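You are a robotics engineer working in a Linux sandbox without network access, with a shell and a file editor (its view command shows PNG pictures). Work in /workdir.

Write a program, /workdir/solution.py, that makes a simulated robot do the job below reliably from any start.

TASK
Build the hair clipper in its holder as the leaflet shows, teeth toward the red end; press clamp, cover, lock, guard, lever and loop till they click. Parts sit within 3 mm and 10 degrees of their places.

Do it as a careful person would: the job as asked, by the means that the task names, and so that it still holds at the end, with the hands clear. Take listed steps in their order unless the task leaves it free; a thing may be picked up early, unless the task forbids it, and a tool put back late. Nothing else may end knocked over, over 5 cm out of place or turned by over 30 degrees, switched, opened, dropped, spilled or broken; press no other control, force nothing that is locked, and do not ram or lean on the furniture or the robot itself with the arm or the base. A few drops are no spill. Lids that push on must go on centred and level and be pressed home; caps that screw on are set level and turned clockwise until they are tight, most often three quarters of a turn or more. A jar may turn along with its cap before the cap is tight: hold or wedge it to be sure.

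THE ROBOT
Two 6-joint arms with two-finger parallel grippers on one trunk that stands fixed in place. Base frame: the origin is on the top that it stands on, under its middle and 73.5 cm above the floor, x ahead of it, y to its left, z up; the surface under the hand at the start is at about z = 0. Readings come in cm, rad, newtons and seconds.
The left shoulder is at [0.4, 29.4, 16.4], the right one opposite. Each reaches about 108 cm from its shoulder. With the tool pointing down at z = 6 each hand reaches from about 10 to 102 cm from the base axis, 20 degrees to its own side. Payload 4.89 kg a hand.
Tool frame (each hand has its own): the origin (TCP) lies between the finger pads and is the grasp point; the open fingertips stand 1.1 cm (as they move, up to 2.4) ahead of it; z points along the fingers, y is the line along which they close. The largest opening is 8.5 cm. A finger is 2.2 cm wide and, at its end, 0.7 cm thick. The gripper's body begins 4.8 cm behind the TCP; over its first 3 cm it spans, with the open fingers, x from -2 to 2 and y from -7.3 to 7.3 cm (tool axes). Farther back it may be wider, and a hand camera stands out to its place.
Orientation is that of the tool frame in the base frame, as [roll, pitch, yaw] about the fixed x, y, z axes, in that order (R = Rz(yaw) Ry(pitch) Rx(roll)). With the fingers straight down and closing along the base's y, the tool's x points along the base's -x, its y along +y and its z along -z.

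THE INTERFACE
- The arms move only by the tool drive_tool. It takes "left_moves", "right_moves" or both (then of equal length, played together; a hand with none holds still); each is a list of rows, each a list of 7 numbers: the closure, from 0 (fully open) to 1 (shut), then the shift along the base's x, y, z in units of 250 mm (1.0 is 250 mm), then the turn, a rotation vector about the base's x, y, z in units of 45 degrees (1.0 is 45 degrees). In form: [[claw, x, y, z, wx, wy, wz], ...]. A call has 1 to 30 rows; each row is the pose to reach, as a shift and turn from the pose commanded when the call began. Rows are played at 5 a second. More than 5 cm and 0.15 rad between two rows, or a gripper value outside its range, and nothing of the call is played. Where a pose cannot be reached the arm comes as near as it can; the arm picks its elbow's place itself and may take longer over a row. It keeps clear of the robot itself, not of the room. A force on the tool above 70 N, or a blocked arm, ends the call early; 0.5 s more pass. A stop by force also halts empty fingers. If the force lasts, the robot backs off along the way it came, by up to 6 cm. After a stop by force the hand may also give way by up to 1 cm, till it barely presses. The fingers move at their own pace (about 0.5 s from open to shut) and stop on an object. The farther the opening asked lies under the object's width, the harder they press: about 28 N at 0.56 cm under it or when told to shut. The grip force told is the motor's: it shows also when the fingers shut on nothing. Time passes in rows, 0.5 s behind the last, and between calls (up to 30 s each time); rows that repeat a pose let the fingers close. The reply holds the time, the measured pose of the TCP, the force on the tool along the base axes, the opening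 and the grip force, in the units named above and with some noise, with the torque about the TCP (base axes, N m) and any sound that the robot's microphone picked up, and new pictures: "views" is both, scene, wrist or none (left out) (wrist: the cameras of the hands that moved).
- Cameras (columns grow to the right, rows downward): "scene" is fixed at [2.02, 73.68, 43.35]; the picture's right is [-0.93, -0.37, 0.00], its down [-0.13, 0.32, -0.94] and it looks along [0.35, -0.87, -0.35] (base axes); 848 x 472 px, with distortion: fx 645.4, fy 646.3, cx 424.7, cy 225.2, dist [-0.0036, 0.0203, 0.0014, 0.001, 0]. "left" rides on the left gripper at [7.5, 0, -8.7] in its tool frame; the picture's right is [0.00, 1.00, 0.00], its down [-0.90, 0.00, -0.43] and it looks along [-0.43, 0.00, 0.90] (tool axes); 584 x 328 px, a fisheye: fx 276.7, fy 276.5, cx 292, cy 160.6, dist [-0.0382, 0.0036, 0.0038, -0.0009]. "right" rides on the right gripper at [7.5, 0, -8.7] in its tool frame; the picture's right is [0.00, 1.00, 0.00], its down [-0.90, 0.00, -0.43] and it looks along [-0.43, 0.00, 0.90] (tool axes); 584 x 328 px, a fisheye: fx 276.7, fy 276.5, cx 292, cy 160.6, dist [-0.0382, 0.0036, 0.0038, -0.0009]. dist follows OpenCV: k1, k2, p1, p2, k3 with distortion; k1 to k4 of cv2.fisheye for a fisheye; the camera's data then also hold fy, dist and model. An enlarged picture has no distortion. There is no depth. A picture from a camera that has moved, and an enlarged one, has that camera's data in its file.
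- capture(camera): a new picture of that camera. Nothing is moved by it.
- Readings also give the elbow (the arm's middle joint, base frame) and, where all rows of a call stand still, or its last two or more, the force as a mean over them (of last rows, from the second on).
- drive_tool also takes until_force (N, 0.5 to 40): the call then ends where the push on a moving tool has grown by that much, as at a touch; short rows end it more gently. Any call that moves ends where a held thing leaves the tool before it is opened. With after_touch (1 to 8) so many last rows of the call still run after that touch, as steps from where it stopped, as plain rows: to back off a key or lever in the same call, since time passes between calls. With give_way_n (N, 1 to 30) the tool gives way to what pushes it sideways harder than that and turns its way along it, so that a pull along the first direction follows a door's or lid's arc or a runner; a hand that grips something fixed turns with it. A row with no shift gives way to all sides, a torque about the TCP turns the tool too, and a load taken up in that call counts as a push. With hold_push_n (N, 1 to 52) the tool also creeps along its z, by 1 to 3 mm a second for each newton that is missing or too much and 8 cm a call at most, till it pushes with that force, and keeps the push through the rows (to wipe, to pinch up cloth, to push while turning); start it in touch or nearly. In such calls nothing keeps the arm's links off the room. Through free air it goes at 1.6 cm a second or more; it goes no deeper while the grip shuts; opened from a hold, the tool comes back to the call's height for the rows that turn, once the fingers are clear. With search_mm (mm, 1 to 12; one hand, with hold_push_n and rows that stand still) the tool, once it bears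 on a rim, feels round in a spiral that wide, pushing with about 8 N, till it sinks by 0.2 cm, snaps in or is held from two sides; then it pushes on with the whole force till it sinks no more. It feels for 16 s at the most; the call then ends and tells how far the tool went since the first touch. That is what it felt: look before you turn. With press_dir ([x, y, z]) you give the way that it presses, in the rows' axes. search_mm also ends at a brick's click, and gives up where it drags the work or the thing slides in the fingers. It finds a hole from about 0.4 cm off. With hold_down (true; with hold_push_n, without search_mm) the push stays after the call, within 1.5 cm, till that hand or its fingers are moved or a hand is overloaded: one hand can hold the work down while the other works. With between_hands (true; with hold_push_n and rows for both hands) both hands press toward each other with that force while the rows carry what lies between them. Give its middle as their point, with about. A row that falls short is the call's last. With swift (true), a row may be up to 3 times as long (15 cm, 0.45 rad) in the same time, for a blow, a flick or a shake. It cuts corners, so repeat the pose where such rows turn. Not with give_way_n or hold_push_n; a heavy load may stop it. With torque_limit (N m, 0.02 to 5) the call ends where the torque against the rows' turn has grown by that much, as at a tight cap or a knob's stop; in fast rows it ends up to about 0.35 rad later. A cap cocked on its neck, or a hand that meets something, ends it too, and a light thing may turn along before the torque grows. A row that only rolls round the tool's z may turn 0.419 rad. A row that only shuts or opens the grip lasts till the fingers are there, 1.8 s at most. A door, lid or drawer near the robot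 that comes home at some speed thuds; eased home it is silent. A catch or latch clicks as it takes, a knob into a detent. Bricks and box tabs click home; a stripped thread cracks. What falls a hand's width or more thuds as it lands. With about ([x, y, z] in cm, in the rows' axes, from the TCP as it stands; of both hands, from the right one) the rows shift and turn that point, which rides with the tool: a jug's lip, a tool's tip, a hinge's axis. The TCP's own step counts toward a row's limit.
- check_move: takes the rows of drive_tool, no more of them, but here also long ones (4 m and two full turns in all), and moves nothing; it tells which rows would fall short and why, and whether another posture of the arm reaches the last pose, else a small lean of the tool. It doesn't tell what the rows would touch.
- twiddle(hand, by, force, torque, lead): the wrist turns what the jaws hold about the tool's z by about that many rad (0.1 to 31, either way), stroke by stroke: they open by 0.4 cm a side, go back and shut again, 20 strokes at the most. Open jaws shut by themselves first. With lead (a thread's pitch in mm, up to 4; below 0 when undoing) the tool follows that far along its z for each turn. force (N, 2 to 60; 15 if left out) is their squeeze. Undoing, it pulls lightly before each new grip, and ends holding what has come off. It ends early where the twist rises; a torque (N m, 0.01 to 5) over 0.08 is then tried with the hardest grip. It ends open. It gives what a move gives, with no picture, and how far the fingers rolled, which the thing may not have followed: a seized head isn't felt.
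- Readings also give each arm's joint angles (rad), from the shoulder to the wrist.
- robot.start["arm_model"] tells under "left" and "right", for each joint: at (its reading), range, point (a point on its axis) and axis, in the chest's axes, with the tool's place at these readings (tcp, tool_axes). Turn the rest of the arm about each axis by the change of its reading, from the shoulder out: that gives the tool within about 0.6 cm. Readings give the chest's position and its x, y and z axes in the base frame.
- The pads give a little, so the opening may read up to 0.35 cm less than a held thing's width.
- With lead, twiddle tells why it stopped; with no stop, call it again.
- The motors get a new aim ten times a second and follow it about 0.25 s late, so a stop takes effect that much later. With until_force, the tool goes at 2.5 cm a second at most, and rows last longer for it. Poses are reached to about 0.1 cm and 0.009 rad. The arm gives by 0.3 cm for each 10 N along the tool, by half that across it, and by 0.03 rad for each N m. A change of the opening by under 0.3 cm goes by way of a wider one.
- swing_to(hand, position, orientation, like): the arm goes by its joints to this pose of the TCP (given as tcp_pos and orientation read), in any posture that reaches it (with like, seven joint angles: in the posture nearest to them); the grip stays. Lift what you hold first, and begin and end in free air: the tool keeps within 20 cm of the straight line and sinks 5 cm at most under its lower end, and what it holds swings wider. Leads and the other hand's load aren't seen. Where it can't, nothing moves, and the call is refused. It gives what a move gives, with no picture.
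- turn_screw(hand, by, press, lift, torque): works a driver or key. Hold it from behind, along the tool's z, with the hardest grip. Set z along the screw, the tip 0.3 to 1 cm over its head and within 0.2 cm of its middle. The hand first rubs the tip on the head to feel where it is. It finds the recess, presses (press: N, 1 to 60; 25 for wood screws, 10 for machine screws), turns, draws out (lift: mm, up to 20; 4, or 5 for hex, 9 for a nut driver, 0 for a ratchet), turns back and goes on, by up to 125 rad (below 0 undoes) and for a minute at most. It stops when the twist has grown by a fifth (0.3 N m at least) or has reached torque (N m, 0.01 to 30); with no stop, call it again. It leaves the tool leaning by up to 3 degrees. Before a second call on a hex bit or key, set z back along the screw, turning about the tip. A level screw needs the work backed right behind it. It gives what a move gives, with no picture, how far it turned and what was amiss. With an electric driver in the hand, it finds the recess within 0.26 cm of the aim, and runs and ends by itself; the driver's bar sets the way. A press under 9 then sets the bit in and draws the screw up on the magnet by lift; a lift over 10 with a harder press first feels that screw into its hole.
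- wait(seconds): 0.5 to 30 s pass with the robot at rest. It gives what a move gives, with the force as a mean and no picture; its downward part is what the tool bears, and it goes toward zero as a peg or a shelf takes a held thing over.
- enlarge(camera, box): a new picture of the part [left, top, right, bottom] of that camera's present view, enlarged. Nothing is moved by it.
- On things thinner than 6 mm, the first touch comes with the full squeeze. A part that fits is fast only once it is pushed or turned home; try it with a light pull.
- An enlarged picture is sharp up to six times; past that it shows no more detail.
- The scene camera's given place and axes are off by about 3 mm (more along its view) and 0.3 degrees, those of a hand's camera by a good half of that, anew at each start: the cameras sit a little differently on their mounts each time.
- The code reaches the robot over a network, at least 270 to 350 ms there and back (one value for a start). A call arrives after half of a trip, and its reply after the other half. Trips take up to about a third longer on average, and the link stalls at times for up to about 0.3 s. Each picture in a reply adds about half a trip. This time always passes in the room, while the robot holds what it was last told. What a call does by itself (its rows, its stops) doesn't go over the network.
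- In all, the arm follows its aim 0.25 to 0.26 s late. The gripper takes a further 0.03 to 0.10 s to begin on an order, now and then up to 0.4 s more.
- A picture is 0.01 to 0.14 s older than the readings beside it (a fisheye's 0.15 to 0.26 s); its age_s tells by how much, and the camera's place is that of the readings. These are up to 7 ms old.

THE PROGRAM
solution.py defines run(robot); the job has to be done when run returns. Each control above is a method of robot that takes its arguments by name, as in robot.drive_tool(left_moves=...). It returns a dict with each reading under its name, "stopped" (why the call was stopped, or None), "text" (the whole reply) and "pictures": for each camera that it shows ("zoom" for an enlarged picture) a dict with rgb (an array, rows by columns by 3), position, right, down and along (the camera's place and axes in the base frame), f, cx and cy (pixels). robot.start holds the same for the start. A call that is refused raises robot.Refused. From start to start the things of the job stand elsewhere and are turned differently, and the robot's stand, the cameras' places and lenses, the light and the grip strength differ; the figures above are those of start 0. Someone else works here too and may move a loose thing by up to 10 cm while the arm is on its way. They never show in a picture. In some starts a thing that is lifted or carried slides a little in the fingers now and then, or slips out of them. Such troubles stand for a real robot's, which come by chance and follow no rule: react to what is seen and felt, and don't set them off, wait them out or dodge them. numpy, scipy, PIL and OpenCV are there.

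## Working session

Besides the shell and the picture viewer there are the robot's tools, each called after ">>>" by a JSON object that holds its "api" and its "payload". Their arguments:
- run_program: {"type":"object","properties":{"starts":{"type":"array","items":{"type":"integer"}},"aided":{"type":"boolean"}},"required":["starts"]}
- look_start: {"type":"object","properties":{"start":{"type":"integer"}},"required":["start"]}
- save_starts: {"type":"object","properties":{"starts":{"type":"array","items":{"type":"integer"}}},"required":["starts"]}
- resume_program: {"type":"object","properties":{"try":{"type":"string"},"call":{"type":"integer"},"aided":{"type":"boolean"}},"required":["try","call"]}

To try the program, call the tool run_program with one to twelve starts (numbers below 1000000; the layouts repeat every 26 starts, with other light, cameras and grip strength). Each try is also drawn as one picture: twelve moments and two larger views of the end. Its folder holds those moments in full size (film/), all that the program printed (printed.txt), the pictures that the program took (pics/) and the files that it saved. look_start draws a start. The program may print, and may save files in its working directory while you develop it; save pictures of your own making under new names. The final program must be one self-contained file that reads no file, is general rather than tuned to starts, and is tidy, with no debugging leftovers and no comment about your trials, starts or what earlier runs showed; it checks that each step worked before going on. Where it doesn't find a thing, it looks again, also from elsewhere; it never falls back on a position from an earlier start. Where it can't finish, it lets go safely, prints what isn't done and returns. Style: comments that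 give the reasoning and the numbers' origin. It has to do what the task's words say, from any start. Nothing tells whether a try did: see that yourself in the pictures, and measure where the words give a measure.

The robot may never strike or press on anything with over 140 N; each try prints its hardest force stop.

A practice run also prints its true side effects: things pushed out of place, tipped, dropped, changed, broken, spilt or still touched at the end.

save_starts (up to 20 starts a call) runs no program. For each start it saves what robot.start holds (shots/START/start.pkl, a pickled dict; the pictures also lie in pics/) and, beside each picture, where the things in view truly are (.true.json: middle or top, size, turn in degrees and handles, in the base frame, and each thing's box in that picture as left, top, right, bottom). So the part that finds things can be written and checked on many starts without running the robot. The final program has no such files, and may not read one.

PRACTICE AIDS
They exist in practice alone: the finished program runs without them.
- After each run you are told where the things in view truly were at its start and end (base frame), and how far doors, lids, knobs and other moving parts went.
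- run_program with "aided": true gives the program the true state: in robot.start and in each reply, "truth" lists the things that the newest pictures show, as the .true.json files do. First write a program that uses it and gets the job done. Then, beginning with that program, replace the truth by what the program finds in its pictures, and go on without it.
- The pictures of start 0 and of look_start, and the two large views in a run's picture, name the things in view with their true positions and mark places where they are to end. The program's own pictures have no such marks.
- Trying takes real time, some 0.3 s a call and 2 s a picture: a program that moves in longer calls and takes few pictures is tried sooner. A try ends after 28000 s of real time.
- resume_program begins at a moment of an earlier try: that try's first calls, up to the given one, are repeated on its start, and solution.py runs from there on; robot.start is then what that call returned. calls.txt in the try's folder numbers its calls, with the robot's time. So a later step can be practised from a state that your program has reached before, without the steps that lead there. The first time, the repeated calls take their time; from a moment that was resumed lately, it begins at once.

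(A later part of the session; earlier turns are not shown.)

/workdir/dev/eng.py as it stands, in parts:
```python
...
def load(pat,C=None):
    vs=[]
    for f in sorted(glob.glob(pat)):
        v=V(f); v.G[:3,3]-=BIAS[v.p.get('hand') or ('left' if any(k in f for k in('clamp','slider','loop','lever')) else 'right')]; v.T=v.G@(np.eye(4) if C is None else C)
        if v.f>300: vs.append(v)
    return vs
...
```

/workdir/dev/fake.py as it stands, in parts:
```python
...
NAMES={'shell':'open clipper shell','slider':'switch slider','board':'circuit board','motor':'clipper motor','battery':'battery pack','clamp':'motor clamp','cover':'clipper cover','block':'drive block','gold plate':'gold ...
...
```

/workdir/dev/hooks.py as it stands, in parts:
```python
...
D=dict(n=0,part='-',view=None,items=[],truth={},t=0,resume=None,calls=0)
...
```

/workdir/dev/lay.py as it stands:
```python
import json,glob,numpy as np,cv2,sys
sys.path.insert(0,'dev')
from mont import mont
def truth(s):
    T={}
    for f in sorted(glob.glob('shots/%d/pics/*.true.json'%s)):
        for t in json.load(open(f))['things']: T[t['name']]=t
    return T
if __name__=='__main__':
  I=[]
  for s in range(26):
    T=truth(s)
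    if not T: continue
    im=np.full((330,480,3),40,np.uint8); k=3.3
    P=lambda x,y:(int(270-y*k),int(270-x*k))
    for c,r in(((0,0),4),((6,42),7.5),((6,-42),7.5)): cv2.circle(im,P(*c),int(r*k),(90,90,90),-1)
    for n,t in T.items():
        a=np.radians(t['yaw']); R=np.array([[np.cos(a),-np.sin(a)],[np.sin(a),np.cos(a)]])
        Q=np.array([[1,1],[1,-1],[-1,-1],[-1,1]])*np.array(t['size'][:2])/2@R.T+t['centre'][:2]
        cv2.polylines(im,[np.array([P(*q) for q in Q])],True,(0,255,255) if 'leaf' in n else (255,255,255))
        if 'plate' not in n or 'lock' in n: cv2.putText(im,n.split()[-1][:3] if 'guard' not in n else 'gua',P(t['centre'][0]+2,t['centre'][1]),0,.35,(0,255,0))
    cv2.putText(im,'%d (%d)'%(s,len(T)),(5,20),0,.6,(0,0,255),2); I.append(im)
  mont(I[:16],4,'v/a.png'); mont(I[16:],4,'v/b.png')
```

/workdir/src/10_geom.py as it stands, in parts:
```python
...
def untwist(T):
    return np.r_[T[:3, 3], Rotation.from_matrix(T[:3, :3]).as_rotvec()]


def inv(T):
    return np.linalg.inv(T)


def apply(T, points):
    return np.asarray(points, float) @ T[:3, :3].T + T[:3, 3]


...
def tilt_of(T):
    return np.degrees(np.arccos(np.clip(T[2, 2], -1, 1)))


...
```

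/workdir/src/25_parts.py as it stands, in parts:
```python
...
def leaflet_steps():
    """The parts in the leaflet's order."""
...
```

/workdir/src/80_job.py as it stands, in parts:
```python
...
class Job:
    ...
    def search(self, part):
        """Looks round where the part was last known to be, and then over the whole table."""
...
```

```bash
cd /workdir && cat dev/hooks.py dev/odd.py dev/lg dev/mont.py dev/lib.py dev/fake.py; ls runs | tail -30; ls runs/019_start7 | head -30
```

```text
import pickle, time, json, sys, os
np.set_printoptions(precision=3,suppress=True,linewidth=200)
NAMES={'shell':'open clipper shell','slider':'switch slider','board':'circuit board','motor':'clipper motor','battery':'battery pack','clamp':'motor clamp','cover':'clipper cover','block':'drive block','gold plate':'gold comb plate','steel plate':'steel comb plate','lock':'plate lock','guard':'grey guard comb','lever':'taper lever','loop':'hanging loop'}
D=dict(n=0,part='-',view=None,items=[],truth={},t=0,resume=None,calls=0)
def save(name,v,**extra):
    d=dict(png=cv2.imencode('.png',v.rgb)[1],f=v.focal[0],fy=v.focal[1],cx=v.centre[0],cy=v.centre[1],camera=v.camera,**extra)
    if v.fisheye is not None: d.update(model='fisheye',dist=v.fisheye)
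    pickle.dump(d,open(name+'.pkl','wb'))
def flush():
    v=D['view']
    if v is None: return
    im=v.rgb[...,::-1].copy(); items=list({id(m):(m,T,h,q) for m,T,h,q in sorted(D['items'],key=lambda i:i[3])}.values())
    for (m,T,h,q),col in zip(items,[(255,0,255),(0,255,0),(0,255,255),(255,255,0)]*9):
        _,uv,_=v.edges_of(m,T,h)
        for p in uv[v.inside(uv)]: cv2.circle(im,tuple(np.round(p*16).astype(int).tolist()),12,col,-1,cv2.LINE_AA,4)
    cv2.putText(im,v.tag+' '+' '.join('%.2f'%i[3] for i in items),(4,20),0,.6,(0,255,255),1); cv2.imwrite(v.tag+'.jpg',im)
    save(v.tag,v,items=[(getattr(m,'name',''),T,q) for m,T,h,q in items],**v.extra); D.update(view=None,items=[])
_view_of=Arm.view_of
def view_of(self,picture):
    flush(); v=_view_of(self,picture); D['n']+=1; f=sys._getframe(2)
    while f.f_code.co_name in('close_view','site_view','look_at','look'): f=f.f_back
    v.tag='%03d_%s_%s'%(D['n'],D['part'].replace(' ','-'),f.f_code.co_name); D['view']=v
    v.extra=dict(hand=self.pose.copy(),width=self.width,truth=dict(D['truth']),arm=self.name); return v
Arm.view_of=view_of
_fit=fit
def fit(view,shape,start,spread,hiders=(),*a,**k):
    T,q=_fit(view,shape,start,spread,hiders,*a,**k)
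    if view is D['view']: D['items'].append((shape,T,list(hiders),q))
    return T,q
class Proxy:
    def __init__(s,r): s.r=r; s.start=r.start; s.Refused=r.Refused; s.note(r.start)
    def note(s,rep):
        for t in rep.get('truth') or []: D['truth'][t['name']]=t
        D['t']=rep.get('time',D['t'])
    def __getattr__(s,name):
        def call(**k):
            rep=getattr(s.r,name)(**k); s.note(rep); D['calls']+=1
            extra=[l for l in rep['text'].split('\n') if l and not l.startswith(('left_','right_','chest','time','picture','head pan')) and 'joints allow' not in l]
            if name not in('enlarge','capture') and extra and not(name=='check_move' and 'fall short' not in rep['text']):
                a='left' if 'left_moves' in k or k.get('hand')=='left' else 'right'
                print('      [%.0f %d]'%(D['t'],D['calls']),' '.join(extra).replace('; the commanded pose is now the measured one','').replace("the force on the tool changed by as much as was asked; the commanded pose now lies on the row's line, as far along as the tool got",'TOUCH')[:330],rep.get(a+'_wrist_force'),rep.get(a+'_width'))
            return rep
        return call
_init=Job.__init__
def init(self,robot):
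    if D['resume']:
        st=pickle.load(open(D['resume'],'rb')); px=Proxy(robot); now=px.start; px.start=st['start']; _init(self,px)
        for a,(aim,op,mount) in zip(self.arms,st['arms']): a.read(now); a.aim,a.opening,a.mount=aim,op,mount
        self.arm=self.arms[st['arm']]; self.room.leaflets,self.room.right,self.room.front=st['leaflets']; self.holder_at=st['H']; self.shell_in_holder=st['S']
        self.built=self.parts[:st['built']]; self.lying={p:st['lying'][p.name] for p in self.parts if p.name in st['lying']}; D['calls']=st['calls']
        self.__dict__.update(st['more']); self.survey=lambda:None
    else: _init(self,Proxy(robot))
    for p in self.parts: p.shape.name=p.name
    self.holder.name='holder'
Job.__init__=init
_build_in=Job.build_in
def build_in(self,part):
    D['part']=part.name; print('==',part.name,'t %.0f call %d'%(D['t'],D['calls']),'cpu %.0f'%time.process_time())
    pickle.dump(dict(start=self.robot.start,arms=[(a.aim,a.opening,a.mount) for a in self.arms],arm=self.arms.index(self.arm),leaflets=(self.room.leaflets,self.room.right,self.room.front),H=self.holder_at,S=self.shell_in_holder,
        built=len(self.built),lying={p.name:T for p,T in self.lying.items()},calls=D['calls'],more={k:getattr(self,k) for k in('others','colours') if hasattr(self,k)}),open('state_%s.pkl'%part.name.replace(' ','-'),'wb'))
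    try: return _build_in(self,part)
    finally:
        flush(); t=D['truth'].get(NAMES[part.name])
        if t: print('  truth in seat',(apply(inv(self.seat_of(part)),t['centre'])-part.shape.middle).round(2),'yaw %.0f'%wrap(t['yaw']-yaw_of(self.seat_of(part))),'tilt',t['tilt'],t['foot_top_z'])
Job.build_in=build_in
def wrapm(cls,name,show):
    f=getattr(cls,name)
    def g(self,*a,**k):
        r=f(self,*a,**k); show(self,r,*a); return r
    setattr(cls,name,g)
wrapm(Job,'calibrate',lambda s,r:print('  mount',s.arm.name,untwist(s.arm.mount)*[1,1,1,1e3,1e3,1e3],'holder',s.holder_at[:3,3],yaw_of(s.holder_at)))
wrapm(Job,'grasp',lambda s,r,p,h,a:print('  grasp',h.key,'w',s.arm.width,None if r is None else untwist(h.grip(s.arm.pose@r)@r)))

wrapm(Job,'in_fingers',lambda s,r,v,p,h:print('  in fingers',None if r is None else untwist(inv(pose(*apply(h,p.shape.middle)))@r@inv(h)@pose(*apply(h,p.shape.middle))).round(2),'q %.2f'%max(i[3] for i in D['items']),'w',s.arm.width))
wrapm(Job,'lower',lambda s,r,p,g:print('  lower',r,'off',(inv(s.holder_at)[:3,:3]@(s.arm.pose-g)[:3,3]).round(2),'F',s.arm.force,'w',s.arm.width))
wrapm(Job,'recognise',lambda s,r,p:print('  recognise',r,'q',np.round(sorted([i[3] for i in D['items']])[::-1][:3],2),err(s,p)))
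wrapm(Job,'search',lambda s,r,p:print('  search',err(s,p)))
wrapm(Job,'move_aside',lambda s,r,p,*a:print('  moved aside',s.lying[p][:2,3]))
wrapm(Job,'survey',lambda s,r:print('  survey',[(T[:2,3].round(1).tolist(),round(yaw_of(T))) for T in s.room.leaflets],[(t['centre'][:2],t['yaw']) for n,t in D['truth'].items() if 'leaflet' in n],'right',s.room.right,'missing',[p.name for p in s.parts if p not in s.lying]))
def err(s,p):
    t=D['truth'].get(NAMES[p.name])
    if not t: return ''
    if p not in s.lying: return 'truth %s yaw %s tilt %s'%(t['centre'],t['yaw'],t['tilt'])
    return 'at %s err %s %.0f tilt %s'%(t['centre'],(apply(s.lying[p],p.shape.middle)-t['centre'])[:2].round(1),wrap(yaw_of(s.lying[p])-t['yaw'],360/p.fold),t['tilt'])
_run=Job.run
def jrun(self):
    import io,contextlib,traceback
    log=open('log.txt','w',buffering=1)
    with contextlib.redirect_stdout(log):
        try: _run(self)
        except Exception: traceback.print_exc(file=log)
        flush()
    print(len(self.built),open('log.txt').read()[-120:] if len(self.built)<14 else 'all')
Job.run=jrun

_go=Arm.go
def go(self,*g,**k):
    try: return _go(self,*g,**k)
    except Stopped as e:
        print('  STOPPED at',self.pose[:3,3].round(1),'goals',[x[:3,3].round(1).tolist() for x in g],str(e)[-50:]); raise
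Arm.go=go
import sys,re,glob
def short(l):
    l=re.sub(r'the (left|right) tool went since the first touch','went',l).replace('it sank and bears again, or is held from two sides','SANK')
    l=re.sub(r'stopped in row \d+ \((left|right) hand\):','',l); l=re.sub(r' +',' ',l).replace('[ ','[').replace(' ]',']'); l=re.sub(r'(?<!\d)0\.','.',l)
    return l.replace(' tilt 0','').replace('recognise','rec').replace('in fingers','inf').replace('the held thing left the tool','LEFT').strip()
if __name__=='__main__':
  lim=int(sys.argv[2]) if len(sys.argv)>2 else 14
  for d in sorted(glob.glob('runs/'+sys.argv[1]),key=lambda d:int(d.split('start')[1])):
    t=open(d+'/log.txt').read(); print('#####',d[5:],re.findall(r'right (-\S+) missing (.*)',t))
    for b in t.split('\n== ')[1:]:
        L=b.split('\n'); m=re.search(r'seated \[(.*?)\] (\S+)',b)
        bad=b.count('recognise')!=1 or 'False' in re.sub(r"grasp \(.*?\)",'',b) or 'None' in b or 'STOP' in b or 'topped:' in b or 'pop' in b or not m or 'Trace' in b
        if m and not bad:
            v=[abs(float(x)) for x in m.group(1).split()]; bad=max(v[:2])>.2 or max(v[3:])>.06 or float(m.group(2))<(.25 if L[0].startswith('guard') else .5)
        tr=re.search(r'truth in seat \[(.*?)\] yaw (\S+) tilt (\S+)',b)
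        if tr and not bad: bad=max(abs(float(x)) for x in tr.group(1).split())>.25 or float(tr.group(3))>4 or (abs(float(tr.group(2)))>6 and L[0].split()[0] not in('slider','clamp','lock'))
        if bad:
            out=[short(l) for l in L[1:] if l.strip() and not re.search(r'\] (heard: snap )?stopped in row.*TOUCH',l)]
            out=[re.sub(r'(grasp .* w \S+) \[.*','\\1',l) for l in out]
            print(' ==',L[0].split(' cpu')[0]); print('\n'.join('    '+l[:170] for l in (out if len(out)<=lim else out[:lim-3]+['...']+out[-3:])))
#!/bin/bash
# lg run [from-part] : short log
sed -n "/^== ${2:-}/,\$p" runs/$1/log.txt | sed 's/the \(left\|right\) tool went since the first touch/went/; s/it sank and bears again, or is held from two sides/SANK/; s/stopped in row [0-9]* (\(left\|right\) hand)://; s/  */ /g' | cut -c1-${3:-220}
import sys,cv2,numpy as np
def mont(files,cols,out,w=None):
    ims=[cv2.imread(f) if isinstance(f,str) else f for f in files]
    if w is None: w=ims[0].shape[1]
    ims=[cv2.resize(i,(w,int(i.shape[0]*w/i.shape[1])),interpolation=cv2.INTER_AREA) for i in ims]
    h=max(i.shape[0] for i in ims)
    rows=(len(ims)+cols-1)//cols
    M=np.zeros((rows*h,cols*w,3),np.uint8)
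    for k,i in enumerate(ims):
        M[(k//cols)*h:(k//cols)*h+i.shape[0],(k%cols)*w:(k%cols+1)*w]=i
    cv2.imwrite(out,M)
if __name__=='__main__':
    mont(sys.argv[4:],int(sys.argv[2]),sys.argv[1],int(sys.argv[3]))
import glob,pickle,json,sys,time,os
sys.path.insert(0,'/workdir/dev')
from mont import mont
for _f in sorted(glob.glob('/workdir/src/*.py')): exec(compile(open(_f).read(),_f,'exec'))
np.set_printoptions(precision=3,suppress=True,linewidth=200)
def draw(v,items,scale=1,hiders=(),col=(255,0,255),im=None):
    if im is None: im=cv2.resize(v.rgb[...,::-1],None,fx=scale,fy=scale,interpolation=cv2.INTER_CUBIC)
    for m,T in items:
        _,uv,_=v.edges_of(m,T,hiders)
        for p in uv[v.inside(uv)]: cv2.circle(im,tuple(np.round(((p+.5)*scale-.5)*16).astype(int).tolist()),14,col,-1,cv2.LINE_AA,4)
    return im
def label(im,t,y=20):
    cv2.putText(im,t,(4,y),0,.6,(0,0,0),4); cv2.putText(im,t,(4,y),0,.6,(0,255,255),1); return im
def loadv(f):
    d=pickle.load(open(f,'rb')); d['rgb']=cv2.imdecode(d['png'],1); v=View(d,d['camera']); v.d=d; v.name=f; return v
from lib import *
from lay import truth
class Fake:
    def __init__(s,n=0): s.start=pickle.load(open('/workdir/shots/%d/start.pkl'%n,'rb'))
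NAMES={'shell':'open clipper shell','slider':'switch slider','board':'circuit board','motor':'clipper motor','battery':'battery pack','clamp':'motor clamp','cover':'clipper cover','block':'drive block','gold plate':'gold comb plate','steel plate':'steel comb plate','lock':'plate lock','guard':'grey guard comb','lever':'taper lever','loop':'hanging loop'}
def tp(t,part): return pose(*t['centre'][:2],t['foot_top_z'][0],t['yaw'])@pose(-part.shape.middle[0],-part.shape.middle[1])
015_start0
016_start27
016_start28
016_start30
016_start31
016_start33
016_start36
016_start39
016_start40
016_start44
016_start49
016_start50
016_start51
017_start1
017_start2
017_start3
017_start4
018_start1
019_start10
019_start11
019_start12
019_start13
019_start14
019_start15
019_start16
019_start5
019_start6
019_start7
019_start8
019_start9
001_-_survey.jpg
001_-_survey.pkl
002_-_sight.jpg
002_-_sight.pkl
003_-_sight.jpg
003_-_sight.pkl
004_-_sight.jpg
004_-_sight.pkl
005_-_sight.jpg
005_-_sight.pkl
006_-_calibrate.jpg
006_-_calibrate.pkl
007_-_calibrate.jpg
007_-_calibrate.pkl
008_-_calibrate.jpg
008_-_calibrate.pkl
009_-_calibrate.jpg
009_-_calibrate.pkl
010_-_survey.jpg
010_-_survey.pkl
011_-_sight.jpg
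011_-_sight.pkl
012_-_sight.jpg
012_-_sight.pkl
013_-_sight.jpg
013_-_sight.pkl
014_-_sight.jpg
014_-_sight.pkl
015_-_calibrate.jpg
015_-_calibrate.pkl
```

```bash
cd /workdir && dev/lg 019_start7 lock 200 | head -70; ls runs/019_start7 | grep -i lock | grep jpg | head -40
```

```text
== lock t 574 call 289 cpu 66
 recognise True q [0.8 0.8 0.73] at [23.0, -11.8, 0.5] err [-0.1 0.1] -0 tilt 0
 grasp ('right', False, 180, 0) w 3.42 [-0.008 0.059 -0.027 0.001 0. -0.001]
 in fingers [ 0.14 -0.06 -0.36 0. 0.16 -0. ] q 0.80 w 3.42
 [610 306] TOUCH [0.4, -2.4, 1.1] 3.42
 lower False off [ 0.07 0.1 -0.21] F [-2.2 -6.9 12.4] w 3.42
 in fingers [ 0.01 -0. -0. 0. -0. 0. ] q 0.83 w 3.42
 [623 316] TOUCH [0.5, -2.0, 1.1] 3.42
 [626 318] TOUCH [0.4, -3.0, 1.2] 3.42
 lower False off [ 0.12 0. -0.23] F [ 0.4 -3. 1.2] w 3.42
 in fingers [ 0.01 -0.01 0. 0. -0. 0. ] q 0.84 w 3.42
 [634 324] TOUCH [-1.4, -0.6, 1.9] 3.42
 [636 325] TOUCH [-0.3, -2.8, 2.4] 3.42
 lower False off [ 0.11 0.02 -0.24] F [-2.2 -6.3 12. ] w 3.42
 in fingers [-0. 0.01 -0. 0. -0. -0. ] q 0.81 w 3.42
 [646 332] TOUCH [0.2, -0.9, 0.4] 3.42
 [648 333] TOUCH [-0.5, -2.7, 2.9] 3.42
 lower False off [ 0.11 0.02 -0.25] F [-2.3 -3.5 10.7] w 3.42
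 [657 336] TOUCH [1.1, -0.6, -0.1] 3.42
 moved aside [20. -6.]
 recognise True q [0.54 0.54 0.48] at [20.0, -5.7, 0.5] err [ 0. -0.1] 2 tilt 0
 grasp ('right', False, 0, 0) w 3.4 [-0.007 -0.052 -0.017 0.004 -0. 0.004]
 in fingers [ 0.01 0.01 -0.07 0. -0.26 -0.01] q 0.89 w 3.4
 [677 350] TOUCH [-0.5, -1.1, 0.9] 3.4
 [679 351] TOUCH [-0.3, -0.3, 1.3] 3.4
 [681 352] TOUCH [-1.4, -0.5, 1.0] 3.4
 lower False off [ 0.05 -0.02 0.05] F [-1.4 -0.5 1. ] w 3.4
 in fingers [-0.01 0.02 -0. -0. -0. -0.01] q 0.85 w 3.4
 [695 364] TOUCH [-0.2, -0.5, 0.2] 3.4
 [702 365] went: [0.0, -0.25, -0.07] SANK [-0.4, 2.4, 1.0] 3.4
 [704 366] TOUCH [0.4, 1.1, 1.2] 3.4
 [706 367] TOUCH [-0.4, 2.2, 0.3] 3.4
 lower False off [0.24 0.06 0.05] F [-0.4 2.2 0.3] w 3.4
 in fingers [ 0.02 0.02 0. 0. -0. -0. ] q 0.83 w 3.4
 [712 371] TOUCH [-0.5, 0.9, 1.3] 3.4
 [713 372] TOUCH [0.4, 1.2, 2.5] 3.4
 [716 373] TOUCH [-0.9, 0.3, 1.5] 3.4
 lower False off [ 0.05 -0.01 0.07] F [-0.9 0.3 1.5] w 3.4
 in fingers [-0.02 0.06 0. 0. 0. 0. ] q 0.86 w 3.4
 [722 378] TOUCH [-0.3, -0.3, 0.9] 3.4
 [724 379] TOUCH [-0.5, -0.6, 0.8] 3.4
 [726 380] TOUCH [0.2, -0.1, 1.2] 3.4
 lower False off [-0. 0.06 0.05] F [ 0.2 -0.1 1.2] w 3.4
 [748 382] TOUCH [-0.1, -0.6, 0.4] 3.4
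 moved aside [20. -6.]
 recognise True q [0.72 0.72 0.49] at [19.9, -6.0, 0.5] err [-0. -0.1] 1 tilt 0
 grasp ('right', False, 180, 0) w 3.4 [-0.001 0.033 0.022 -0.004 -0.003 -0.003]
 in fingers [ 0.01 -0.06 -0.11 0. -0.25 0. ] q 0.87 w 3.4
 [776 399] TOUCH [0.3, 0.3, 1.1] 3.4
 [785 400] went: [0.0, -0.33, -0.3] SANK [0.2, 1.7, 1.3] 3.4
 [787 401] TOUCH [-0.1, 1.2, 1.2] 3.4
 [789 402] TOUCH [0.0, 0.7, 1.2] 3.4
 lower False off [0.18 0. 0.03] F [0. 0.7 1.2] w 3.4
 in fingers [-0.02 0.02 -0. -0. 0. 0. ] q 0.84 w 3.4
 [795 407] TOUCH [0.4, 0.1, 0.7] 3.4
 [813 408] went: [-0.18, -0.02, -0.3] [-1.8, -6.5, 6.4] 3.4
 [814 409] TOUCH [0.9, -5.0, 1.6] 3.4
 [817 410] TOUCH [-1.2, -4.7, 2.3] 3.4
 lower False off [-0.16 -0.03 0.02] F [-1.2 -4.7 2.3] w 3.4
 in fingers [ 0.01 0.04 0. -0. -0. -0. ] q 0.85 w 3.4
 [825 417] TOUCH [-0.5, 0.3, 0.5] 3.4
 [842 418] went: [0.05, -0.19, -0.31] [0.6, 2.9, 7.5] 3.4
 [844 419] TOUCH [-0.2, -0.5, 0.9] 3.4
 [846 420] TOUCH [0.0, -1.5, 1.1] 3.4
 lower False off [ 0.17 -0.07 0.03] F [ 0. -1.5 1.1] w 3.4
 in fingers [-0.01 0.01 -0. -0. -0. -0. ] q 0.87 w 3.4
 [856 428] TOUCH [-0.1, 0.9, 0.9] 3.4
 [858 429] TOUCH [0.7, 0.1, 0.6] 3.4
 [860 430] TOUCH [0.2, 0.0, 0.9] 3.4
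 lower False off [ 0.02 -0.04 0.03] F [0.2 0. 0.9] w 3.4
056_block_recognise.jpg
057_block_grasp.jpg
058_block_grasp.jpg
059_block_insert.jpg
060_block_seated.jpg
071_lock_recognise.jpg
072_lock_grasp.jpg
073_lock_grasp.jpg
074_lock_insert.jpg
075_lock_insert.jpg
076_lock_insert.jpg
077_lock_insert.jpg
078_lock_recognise.jpg
079_lock_grasp.jpg
080_lock_grasp.jpg
081_lock_insert.jpg
082_lock_insert.jpg
083_lock_insert.jpg
084_lock_insert.jpg
085_lock_recognise.jpg
086_lock_grasp.jpg
087_lock_grasp.jpg
088_lock_insert.jpg
089_lock_insert.jpg
090_lock_insert.jpg
091_lock_insert.jpg
092_lock_recognise.jpg
093_lock_grasp.jpg
094_lock_grasp.jpg
095_lock_insert.jpg
096_lock_insert.jpg
097_lock_insert.jpg
098_lock_insert.jpg
099_lock_recognise.jpg
100_lock_grasp.jpg
101_lock_grasp.jpg
102_lock_insert.jpg
103_lock_insert.jpg
104_lock_insert.jpg
105_lock_insert.jpg
```

```bash
cd /workdir && for s in 9 13 14 15 16; do dev/lg 019_start$s lock 200 | sed -n '1,/^== lever/p' ; done | head -120
```

```text
== lock t 529 call 265 cpu 67
 recognise True q [0.65 0.65 0.55] at [22.0, -7.7, 0.5] err [0. 0.1] -0 tilt 0
 grasp ('left', False, 0, 0) w 3.42 [ 0.024 0.085 -0.006 0.004 0.004 -0.002]
 in fingers [ 0.08 -0.05 -0.11 -0. -0.05 0. ] q 0.71 w 3.42
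 [567 287] TOUCH [-0.3, -0.4, 0.8] 3.42
 [570 288] went: [0.0, -0.01, -0.32] heard: snap SANK [-1.0, 0.6, 0.2] 3.42
 lower True off [-0.03 0.04 -0.03] F [-0.74 -0.85 5.68] w 3.42
 seated [-0.058 0.014 0. -0.002 0.006 0.007] 0.64 shell [-1.262 0.027 0.002]
 truth in seat [-0.09 0.02 0.07] yaw -0 tilt 0 [6.1, 7.1]
== guard t 574 call 292 cpu 68
 recognise True q [0.67 0.64 0.59] at [14.8, -27.5, 0.9] err [-0.1 -0.1] 0 tilt 0
 grasp ('left', False, 180, 0) w 5.3 [ 0.188 -0.013 0.044 0.004 0.002 0.001]
 in fingers [-0.05 -0.03 0. 0. 0. 0. ] q 0.62 w 5.3
 [614 317] TOUCH [0.0, -0.3, -0.1] 5.3
 [616 318] went: [-0.06, -0.05, -0.06] heard: snap SANK [0.0, 0.2, 0.7] 5.3
 lower True off [ 0.14 0.01 -0.13] F [-0.92 -0.04 4.99] w 5.3
 seated [-0.078 0.038 0. 0.002 -0.004 0.008] 0.65 shell [-1.26 0.029 0.002]
 truth in seat [-0.04 0.01 -0.06] yaw 1 tilt 0 [5.3, 7.0]
== lever t 620 call 322 cpu 71
== lock t 505 call 272 cpu 54
 recognise True q [0.81 0.81 0.8 ] at [51.0, -28.0, 0.5] err [ 0.1 -0. ] 0 tilt 0
 grasp ('left', False, 0, 0) w 3.38 [-0.044 -0. 0.052 0.004 -0.001 0.001]
 in fingers [ 0.18 -0. -0.24 -0. -0.04 0. ] q 0.84 w 3.38
 [539 290] TOUCH [0.6, 0.4, -0.8] 3.38
 [542 291] went: [-0.01, 0.0, -0.07] heard: snap SANK [0.5, -0.3, 0.4] 3.38
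 lower True off [ 0.06 0.01 -0.17] F [-0.56 -0.62 5.03] w 3.38
 seated [ 0.023 0.012 0. -0. 0.01 -0.002] 0.77 shell [-1.306 -0.02 0.005]
 truth in seat [-0.05 -0.02 0.07] yaw 180 tilt 0 [6.1, 7.1]
== guard t 545 call 295 cpu 55
 recognise True q [0.55 0.54 0.5 ] at [18.6, -13.7, 0.9] err [ 0. -0.2] 0 tilt 0
 grasp ('left', False, 0, 0) w 5.28 [ 0.135 -0.005 -0.081 -0. -0.005 -0.003]
 in fingers [0.17 0.03 0.04 0. 0.04 0. ] q 0.69 w 5.28
 [587 319] heard: snap TOUCH [0.4, -0.4, 0.8] 5.28
 lower True off [ 0.06 -0.04 -0.05] F [ 0.4 -0.4 0.8] w 5.28
 seated [0.07 0.006 0. 0. 0.021 0.003] 0.68 shell [-1.306 -0.02 0.005]
 truth in seat [-0.01 -0.03 -0.06] yaw 1 tilt 0 [5.3, 7.0]
== lever t 590 call 323 cpu 56
== lock t 642 call 316 cpu 63
 recognise True q [0.86 0.86 0.85] at [24.2, -28.1, 0.5] err [ 0. -0.] 1 tilt 0
 grasp ('left', False, 0, 0) w 3.38 [-0.038 -0. -0.007 0.002 -0.001 0.002]
 in fingers [-0.04 -0.03 -0.03 0. -0.06 -0. ] q 0.80 w 3.38
 [681 339] heard: snap TOUCH [-0.5, 0.2, 1.4] 3.38
 lower True off [0.05 0.04 0.04] F [-0.5 0.2 1.4] w 3.38
 seated [ 0.04 0.028 0. -0. -0.012 0. ] 0.79 shell [-1.32 -0.007 -0.009]
 truth in seat [-0.03 0.04 0.07] yaw -180 tilt 0 [6.1, 7.1]
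== guard t 686 call 343 cpu 64
 recognise True q [0.61 0.6 0.56] at [10.0, 7.9, 0.9] err [ 0.3 -0.5] 0 tilt 0
 grasp ('left', False, 180, 0) w 5.29 [ 0.232 -0.008 0.02 -0.002 0.007 0.002]
 in fingers [-0.06 -0. 0.06 0. -0. 0. ] q 0.67 w 5.29
 [719 360] heard: snap TOUCH [-0.6, -2.7, 0.0] 5.29
 lower True off [ 0.11 -0.01 -0.04] F [-0.6 -2.7 0. ] w 5.29
 seated [-0.071 0.05 0. -0. -0.01 0.003] 0.67 shell [-1.306 0.004 -0.008]
 truth in seat [ 0. 0.04 -0.06] yaw 0 tilt 0 [5.3, 7.0]
== lever t 723 call 364 cpu 68
== lock t 513 call 273 cpu 66
 recognise True q [0.85 0.84 0.84] at [17.5, -44.9, 0.5] err [ 0.1 -0. ] 1 tilt 0
 grasp ('right', False, 180, 45) w 3.37 [-0.006 0.064 -0.014 0.004 -0.001 -0.004]
 [549 292] TOUCH [0.3, -0.2, 0.0] 3.37
 moved aside [ 23. -30.]
 recognise True q [0.8 0.8 0.8] at [22.8, -30.0, 0.5] err [0. 0.] 0 tilt 0
 grasp ('left', False, 0, 0) w 3.43 [ 0.022 -0.01 -0.047 0.007 0.002 -0. ]
 in fingers [-0.01 -0. 0. 0. 0. -0. ] q 0.75 w 3.43
 [594 312] heard: snap TOUCH [-0.3, -0.5, -0.4] 3.43
 lower True off [-0.02 -0.08 0.06] F [-0.3 -0.5 -0.4] w 3.43
 seated [ 0.044 0.002 0. -0.001 0.012 0.014] 0.83 shell [-1.254 0.028 -0.001]
 truth in seat [ 0.01 -0.05 0.07] yaw 0 tilt 0 [6.1, 7.1]
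== guard t 598 call 316 cpu 68
 recognise True q [0.68 0.67 0.55] at [31.8, -49.3, 0.9] err [0.1 0. ] -0 tilt 0
 grasp ('right', False, 0, 0) w 5.28 [ 0.014 0.02 -0.056 -0.002 0.002 -0.001]
 in fingers [-0. 0.04 -0. 0. -0. 0. ] q 0.70 w 5.28
 [641 343] TOUCH [-0.1, 0.3, 0.4] 5.28
 [645 344] went: [-0.04, -0.13, -0.63] heard: pop, snap SANK [-0.7, -0.3, 1.3] 5.28
 lower True off [ 0.11 -0.01 -0.12] F [-0.7 -1.11 5.01] w 5.28
 seated [-0.016 0.039 0. 0.001 0.008 0.006] 0.71 shell [-1.254 0.018 -0.001]
 truth in seat [-0.05 -0.03 -0.05] yaw 0 tilt 0 [5.3, 7.0]
== lever t 649 call 348 cpu 70
== lock t 582 call 308 cpu 62
 recognise True q [0.87 0.87 0.86] at [25.1, -6.5, 0.5] err [0. 0.] -1 tilt 0
 grasp ('left', False, 0, 0) w 3.38 [ 0.01 0. -0.006 -0. 0.005 0.003]
 in fingers [-0.02 0.05 -0.02 -0. -0.05 0. ] q 0.81 w 3.38
 [622 331] heard: snap TOUCH [0.6, 1.0, 0.0] 3.38
 lower True off [ 0.1 -0.02 0.03] F [0.6 1. 0. ] w 3.38
 seated [ 0.079 -0.079 0. 0.002 0.016 -0.003] 0.89 shell [-1.351 0.129 -0.008]
 truth in seat [ 0.08 -0.14 0.06] yaw 179 tilt 0 [6.1, 7.1]
== guard t 626 call 335 cpu 63
 recognise True q [0.69 0.64 0.63] at [12.4, -15.8, 0.9] err [ 0. -0.1] 1 tilt 0
 grasp ('left', False, 180, 0) w 5.3 [ 0.191 -0.053 -0.018 0.002 0.005 -0.004]
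 in fingers [-0.13 -0.09 0.1 -0. 0.02 0. ] q 0.71 w 5.3
 [656 352] TOUCH [-0.4, 0.4, 0.1] 5.3
 [660 353] went: [0.04, -0.02, -0.61] heard: pop, snap SANK [-0.3, -0.2, 0.3] 5.3
 lower True off [ 0.1 0.03 -0.06] F [-0.35 -1.09 5.49] w 5.3
 seated [-0.008 0.036 0. 0.001 -0.003 -0.006] 0.68 shell [-1.309 0.084 -0.009]
 truth in seat [-0.01 -0.08 -0.06] yaw -1 tilt 0 [5.3, 7.0]
== lever t 664 call 357 cpu 65
```

```bash
cd /workdir && python3 dev/mont.py v/a.png 3 520 runs/019_start7/070*.jpg runs/019_start7/07[2345]*.jpg runs/019_start7/081*.jpg; dev/lg 019_start7 cover 200 | sed -n '1,/^== lock/p'; tail -5 runs/019_start7/log.txt; ls runs/019_start7 | grep -v -E '^[0-9]{3}_'
```

```text
== cover t 428 call 193 cpu 61
 recognise True q [0.43 0.34 0.18] at [39.4, -30.7, 1.0] err [0.1 0.1] 0 tilt 0
 grasp ('right', False, 0, 0) w 4.54 [ 0.006 0.003 0.084 0.002 -0. 0.001]
 in fingers [-0.12 -0.01 -0. 0. -0. 0. ] q 0.59 w 4.54
 [459 212] heard: snap TOUCH [1.1, 0.0, -1.2] 4.54
 lower True off [ 0.04 -0.02 0.13] F [ 1.1 0. -1.2] w 4.54
 seated [ 0.125 -0.001 0. 0.004 -0.001 0.009] 0.56 shell [-1.239 -0.035 0.002]
 truth in seat [-0.02 -0.03 0.04] yaw -0 tilt 0 [4.6, 6.6]
== block t 463 call 216 cpu 63
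 recognise True q [0.87 0.87 0.69] at [27.0, 23.1, 0.5] err [-0.1 0. ] -0 tilt 0
 grasp ('right', False, 0, 0) w 3.42 [-0.043 -0.006 0.064 -0.004 0.004 0.001]
 in fingers [ 0.12 0.03 -0.19 0. 0. 0. ] q 0.87 w 3.42
 [509 244] TOUCH [-0.3, 0.1, -0.2] 3.42
 [514 245] went: [-0.09, -0.23, -1.84] SANK [-0.5, -0.4, 1.6] 3.42
 lower True off [ 0.15 -0.04 -0.18] F [-0.43 -0.45 5.35] w 3.42
 seated [ 0.028 -0.022 0. 0. -0.003 -0.002] 0.52 shell [-1.281 -0.034 -0. ]
 truth in seat [-0.04 -0.02 0.07] yaw 0 tilt 0 [4.6, 5.5]
== gold plate t 518 call 249 cpu 64
 recognise True q [0.79 0.79 0.66] at [33.8, -14.3, 1.5] err [-0.1 -0.1] -0 tilt 0
 grasp ('right', False, 0, 0) w 4.03 [ 0.07 0.004 -0.079 -0. -0.004 -0.005]
 in fingers [-0.05 -0.04 -0. -0. 0. 0. ] q 0.74 w 4.03
 [540 263] TOUCH [-0.1, 0.3, 0.1] 4.03
 lower True off [ 0.05 -0.04 0.03] F [-0.1 0.3 0.1] w 4.03
 seated [ 0.031 -0.029 0. 0.003 -0.014 0.004] 0.78 shell [-1.268 -0.015 -0.001]
 truth in seat [-0.01 -0.04 -0. ] yaw 0 tilt 0 [5.5, 5.8]
== steel plate t 544 call 267 cpu 65
 recognise True q [0.84 0.84 0.69] at [30.3, -20.2, 1.6] err [-0. -0.] -0 tilt 0
 grasp ('right', False, 0, 0) w 4.61 [ 0.044 0.026 -0.034 0.004 0. -0. ]
 in fingers [ 0. -0.04 -0.08 -0. 0. 0. ] q 0.79 w 4.61
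 [570 285] TOUCH [0.2, -0.8, -0.5] 4.61
 lower True off [ 0.01 -0.05 -0.11] F [ 0.2 -0.8 -0.5] w 4.61
 seated [-0.049 -0.021 0. -0.002 0.016 0.002] 0.78 shell [-1.243 -0.014 -0.002]
 truth in seat [-0.13 -0.03 0.02] yaw 0 tilt 0 [5.7, 6.0]
== lock t 574 call 289 cpu 66
  lower False off [ 0.1  -0.03  0.08] F [-0.8 -0.1  0.8] w 3.39
      [1220 591] stopped in row 9 (right hand): TOUCH [-0.2, 0.0, 0.3] 3.39
  moved aside [20. -6.]
  truth in seat [ 5.49 -9.82 -6.02] yaw -180 tilt 0 [0.0, 1.0]
Stopped: it would not go in. Not built in: lock, guard, lever, loop
calls.txt
film
film.png
log.txt
pics
printed.txt
solution.py
state_battery.pkl
state_block.pkl
state_board.pkl
state_clamp.pkl
state_cover.pkl
state_gold-plate.pkl
state_lock.pkl
state_motor.pkl
state_shell.pkl
state_slider.pkl
state_steel-plate.pkl
```

View /workdir/v/a.png

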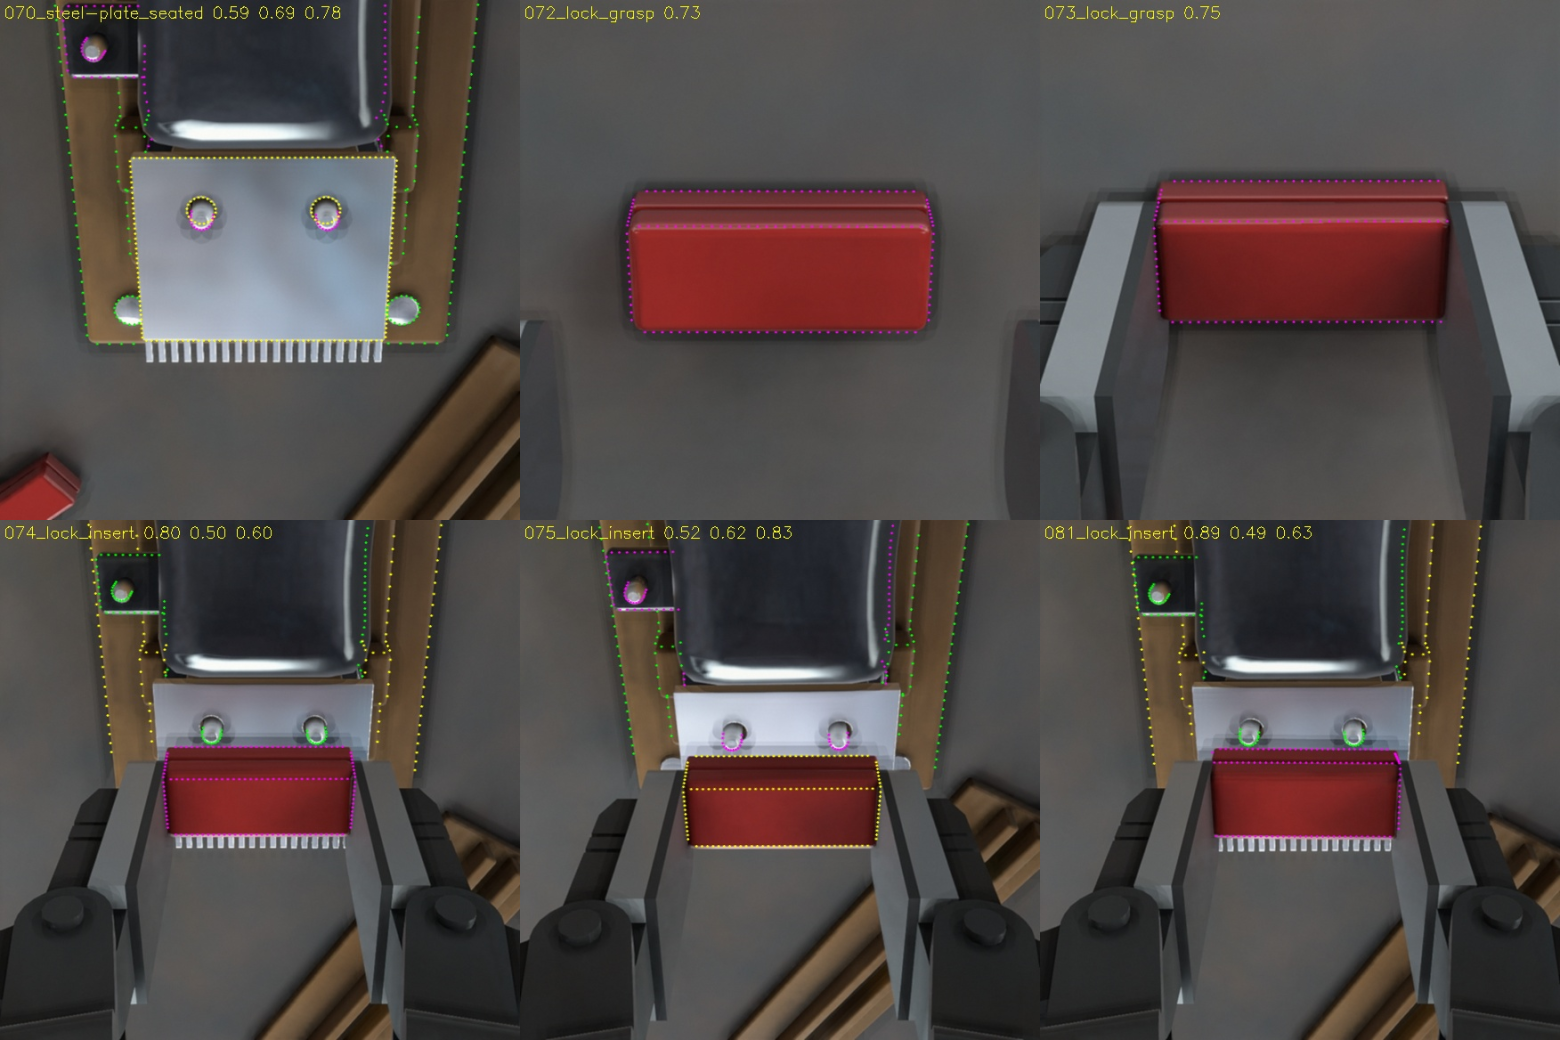

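```bash
cd /workdir && cat > dev/t11.py <<'E'
from fake import *
import re
P={p.name.replace(' ','-'):p for p in leaflet_steps()}
rows=[]
for d in sorted(glob.glob('runs/01[79]_start*'),key=lambda d:int(d.split('start')[1])):
    fs=sorted(glob.glob(d+'/[0-9]*.pkl')); ref=None
    for f in fs:
        m=re.search(r'/(\d+)_(.*)_(\w+)\.pkl',f)
        if m.group(2) not in P: continue
        p=P[m.group(2)]; D=pickle.load(open(f,'rb')); t=D['truth'].get(NAMES[p.name])
        if t is None: continue
        c=apply(inv(D['hand']),t['centre'])
        if m.group(3)=='grasp': ref=(c,t,f,D)
        elif m.group(3)=='insert' and ref:
            its=[i for i in D['items'] if i[0]==p.name]
            if not its: continue
            T=its[0][1]; e=apply(inv(D['hand'])@T,p.shape.middle)
            r=[i for i in ref[3]['items'] if i[0]==p.name][0][1]; e0=apply(inv(ref[3]['hand'])@r,p.shape.middle)
            dp=untwist((inv(D['hand'])@T)@inv(inv(ref[3]['hand'])@r))[4]
            tr=c-ref[0]
            if np.abs(tr).max()>0.13 or np.abs(e-e0).max()>0.13 or abs(dp)>.06 or t['tilt']>2:
                print(d[5:],f.split('/')[-1][:-4].ljust(24),'true',tr.round(1),'tilt',t['tilt'],'hand tilt %.0f'%tilt_of(D['hand']),' est',(e-e0).round(2),'%.0f'%np.degrees(dp),'q %.2f'%its[0][2])
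E
python3 dev/t11.py | awk '!/start7 (08[2-9]|09|1[0-9][0-9])/' | head -90
```

```text
(no output)
```

```bash
cd /workdir && python3 - <<'E'
import pickle
D=pickle.load(open('runs/019_start7/074_lock_insert.pkl','rb'))
print(D.keys(), list(D['truth'])[:30]); print([(i[0],i[2]) for i in D['items']]); print(D['truth'].get('plate lock'))
E
cd dev; python3 -c "import glob;print(len(glob.glob('runs/01[79]_start*')))"; cd ..; python3 dev/t11.py 2>&1 | tail -5
```

```text
dict_keys(['png', 'f', 'fy', 'cx', 'cy', 'camera', 'items', 'hand', 'width', 'truth', 'arm']) ['open clipper shell', 'switch slider', 'circuit board', 'battery pack', 'clipper motor', 'drive block', 'gold comb plate', 'steel comb plate', 'motor clamp', 'clipper cover', 'plate lock', 'grey guard comb', 'taper lever', 'hanging loop', 'clipper leaflet', 'ribbed rest', 'pink claw clip', 'practice head leaflet', 'long hair pad']
[('lock', 0.7963601727965707), ('shell', 0.4967647459505197), ('holder', 0.5977715680968626)]
{'name': 'plate lock', 'centre': [29.9, -0.3, 8.5], 'size': [1.4, 3.4, 1.0], 'yaw': 90.0, 'tilt': 0, 'foot_top_z': [8.0, 9.1]}
0
```

```bash
cd /workdir && sed -i "s|r'/(\\\\d+)_(.\*)_(\\\\w+)\\\\.pkl'|r'/(\\\\d+)_([^/]*)_([a-z]+)\\\\.pkl'|" dev/t11.py && grep -n "re.search" dev/t11.py && python3 dev/t11.py | awk '!/start7 (08[2-9]|09|1[0-9][0-9])/' | head -90
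```

```text
8:        m=re.search(r'/(\d+)_([^/]*)_([a-z]+)\.pkl',f)
017_start1 047_clamp_insert         true [-0.1  0.   0.1] tilt 0 hand tilt 0  est [ 0.08  0.01 -0.05] -5 q 0.78
017_start1 062_gold-plate_insert    true [ 0.  -0.   0.1] tilt 1 hand tilt 0  est [-0.03 -0.03  0.01] -4 q 0.64
017_start1 072_lock_insert          true [-0.1 -0.   0. ] tilt 0 hand tilt 0  est [ 0.12  0.05 -0.18] -2 q 0.83
017_start1 077_guard_insert         true [-0.1 -0.  -0. ] tilt 0 hand tilt 0  est [ 0.22 -0.    0.03] 0 q 0.70
017_start1 082_lever_insert         true [-0.  0. -0.] tilt 0 hand tilt 0  est [-0.01  0.   -0.  ] 4 q 0.76
017_start1 088_loop_insert          true [-0.4  0.   0.6] tilt 70 hand tilt 1  est [-0.46  0.07 -0.21] 6 q 0.38
017_start1 093_loop_insert          true [-0.3 -0.1  0.6] tilt 67 hand tilt 1  est [-0.25 -0.01 -0.4 ] 1 q 0.34
017_start3 036_board_insert         true [ 0.  -0.1 -0. ] tilt 1 hand tilt 0  est [-0.06 -0.01  0.13] 1 q 0.68
017_start3 051_clamp_insert         true [ 0. -0.  0.] tilt 0 hand tilt 0  est [ 0.02 -0.    0.04] -4 q 0.74
017_start3 061_block_insert         true [-0.  -0.1 -0. ] tilt 0 hand tilt 0  est [ 0.14  0.04 -0.09] -1 q 0.92
017_start3 076_lock_insert          true [ 0.   0.1 -0. ] tilt 0 hand tilt 0  est [ 0.08  0.03 -0.14] -2 q 0.74
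017_start3 096_loop_insert          true [-0.3 -0.   0.5] tilt 57 hand tilt 0  est [-0.04  0.01  0.26] -9 q 0.40
017_start3 101_loop_insert          true [-0.4 -0.1  0.8] tilt 73 hand tilt 1  est [-0.26 -0.   -0.32] 5 q 0.29
017_start4 042_battery_insert       true [ 0.  -0.1 -0.1] tilt 0 hand tilt 0  est [-0.04  0.01  0.06] 4 q 0.75
017_start4 047_clamp_insert         true [-0.  0. -0.] tilt 0 hand tilt 0  est [ 0.13  0.02 -0.1 ] -5 q 0.77
019_start6 042_battery_insert       true [ 0.1 -0.1 -0. ] tilt 0 hand tilt 0  est [ 0.05  0.02 -0.21] 6 q 0.70
019_start7 044_battery_insert       true [-0. -0. -0.] tilt 0 hand tilt 1  est [ 0.06 -0.05 -0.16] 2 q 0.78
019_start7 049_clamp_insert         true [0. 0. 0.] tilt 0 hand tilt 0  est [ 0.14  0.   -0.09] -4 q 0.66
019_start7 059_block_insert         true [ 0.  -0.  -0.1] tilt 0 hand tilt 1  est [ 0.12  0.03 -0.19] 0 q 0.87
019_start7 064_gold-plate_insert    true [0.1 0.  0. ] tilt 1 hand tilt 1  est [-0.02 -0.02 -0.16] -3 q 0.74
019_start7 074_lock_insert          true [ 0.  -0.  -0.1] tilt 0 hand tilt 0  est [ 0.14 -0.06 -0.36] 9 q 0.80
019_start7 075_lock_insert          true [-0.  -0.1 -0. ] tilt 9 hand tilt 9  est [ 0.14 -0.06 -0.34] 9 q 0.83
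019_start7 076_lock_insert          true [-0.  -0.1  0. ] tilt 9 hand tilt 9  est [ 0.14 -0.07 -0.33] 9 q 0.84
019_start7 077_lock_insert          true [ 0.  -0.1  0. ] tilt 9 hand tilt 9  est [ 0.14 -0.06 -0.32] 10 q 0.81
019_start7 081_lock_insert          true [ 0.  -0.1 -0. ] tilt 0 hand tilt 0  est [ 0.01  0.01 -0.07] -15 q 0.89
019_start8 046_battery_insert       true [ 0.1 -0.1  0. ] tilt 0 hand tilt 0  est [ 0.07  0.   -0.19] 1 q 0.79
019_start8 051_clamp_insert         true [-0.   0.1  0. ] tilt 0 hand tilt 0  est [ 0.17 -0.02 -0.21] -5 q 0.77
019_start8 052_clamp_insert         true [-0.   0.1 -0. ] tilt 1 hand tilt 1  est [ 0.16 -0.   -0.18] -5 q 0.72
019_start8 053_clamp_insert         true [-0.1  0.1  0. ] tilt 5 hand tilt 5  est [ 0.21 -0.   -0.23] -5 q 0.79
019_start8 054_clamp_insert         true [-0.  0. -0.] tilt 5 hand tilt 5  est [ 0.19 -0.   -0.24] -5 q 0.77
019_start8 059_clamp_insert         true [0.  0.1 0.1] tilt 0 hand tilt 0  est [ 0.19  0.06 -0.18] -5 q 0.75
019_start8 060_clamp_insert         true [-0. -0.  0.] tilt 5 hand tilt 5  est [ 0.18  0.04 -0.22] -5 q 0.76
019_start8 061_clamp_insert         true [0. 0. 0.] tilt 5 hand tilt 5  est [ 0.24  0.07 -0.25] -6 q 0.75
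019_start8 074_block_insert         true [ 0.   0.1 -0.4] tilt 1 hand tilt 0  est [ 0.15 -0.01 -0.51] 1 q 0.90
019_start8 089_lock_insert          true [ 0.  0. -0.] tilt 0 hand tilt 0  est [ 0.27  0.07 -0.42] -2 q 0.82
019_start8 090_lock_insert          true [-0.   0.1  0.1] tilt 3 hand tilt 3  est [ 0.26  0.11 -0.42] -2 q 0.87
019_start8 095_guard_insert         true [ 0.   0.  -0.1] tilt 0 hand tilt 1  est [ 0.08  0.01 -0.13] 0 q 0.63
019_start8 100_lever_insert         true [ 0.2 -0.   0. ] tilt 1 hand tilt 1  est [ 0.2   0.02 -0.05] 6 q 0.68
019_start9 049_clamp_insert         true [ 0.1 -0.   0.1] tilt 0 hand tilt 0  est [ 0.09  0.02 -0.02] -4 q 0.70
019_start10 051_clamp_insert         true [-0.1  0.   0. ] tilt 0 hand tilt 1  est [ 0.69 -0.   -0.48] -32 q 0.71
019_start10 052_clamp_insert         true [-0.  -0.   0.1] tilt 32 hand tilt 32  est [ 0.77 -0.01 -0.43] -38 q 0.83
019_start10 053_clamp_insert         true [0. 0. 0.] tilt 38 hand tilt 39  est [ 0.79 -0.02 -0.43] -38 q 0.84
019_start10 054_clamp_insert         true [-0.1 -0.   0. ] tilt 38 hand tilt 39  est [ 0.76 -0.03 -0.39] -38 q 0.85
019_start11 058_clamp_insert         true [ 0. -0. -0.] tilt 0 hand tilt 0  est [ 0.03 -0.02 -0.06] -5 q 0.77
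019_start11 059_clamp_insert         true [0. 0. 0.] tilt 5 hand tilt 5  est [ 0.08  0.   -0.11] -5 q 0.77
019_start12 050_clamp_insert         true [-0.   0.1  0.1] tilt 0 hand tilt 1  est [ 0.08  0.05 -0.06] -4 q 0.71
019_start12 078_lock_insert          true [-0.  0.  0.] tilt 0 hand tilt 0  est [ 0.09  0.05 -0.09] 9 q 0.82
019_start12 079_lock_insert          true [-0.1  0.  -0. ] tilt 9 hand tilt 9  est [ 0.09  0.13 -0.09] 9 q 0.86
019_start12 080_lock_insert          true [-0.  0. -0.] tilt 9 hand tilt 9  est [ 0.08  0.09 -0.09] 9 q 0.86
019_start12 081_lock_insert          true [ 0.   0.1 -0. ] tilt 9 hand tilt 9  est [ 0.06  0.14 -0.09] 9 q 0.87
019_start12 086_lock_insert          true [0.1 0.  0.1] tilt 15 hand tilt 0  est [ 0.43 -0.02  0.23] -8 q 0.32
019_start13 047_clamp_insert         true [ 0.  -0.   0.1] tilt 0 hand tilt 0  est [0.06 0.02 0.01] -4 q 0.77
019_start13 072_lock_insert          true [ 0. -0. -0.] tilt 0 hand tilt 0  est [ 0.18 -0.   -0.24] -2 q 0.84
019_start13 077_guard_insert         true [ 0.  -0.  -0.1] tilt 0 hand tilt 1  est [0.17 0.03 0.04] 2 q 0.69
019_start14 055_clamp_insert         true [-0.   0.1  0.1] tilt 0 hand tilt 0  est [ 0.25  0.01 -0.13] -6 q 0.70
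019_start15 047_clamp_insert         true [0.1 0.  0. ] tilt 0 hand tilt 0  est [ 0.05  0.01 -0.  ] -5 q 0.73
019_start16 055_clamp_insert         true [-0.  -0.   0.1] tilt 1 hand tilt 1  est [ 0.06  0.1  -0.03] -4 q 0.80
019_start16 093_lever_insert         true [ 0.1  0.  -0. ] tilt 0 hand tilt 0  est [ 0.27  0.01 -0.01] 2 q 0.75
```

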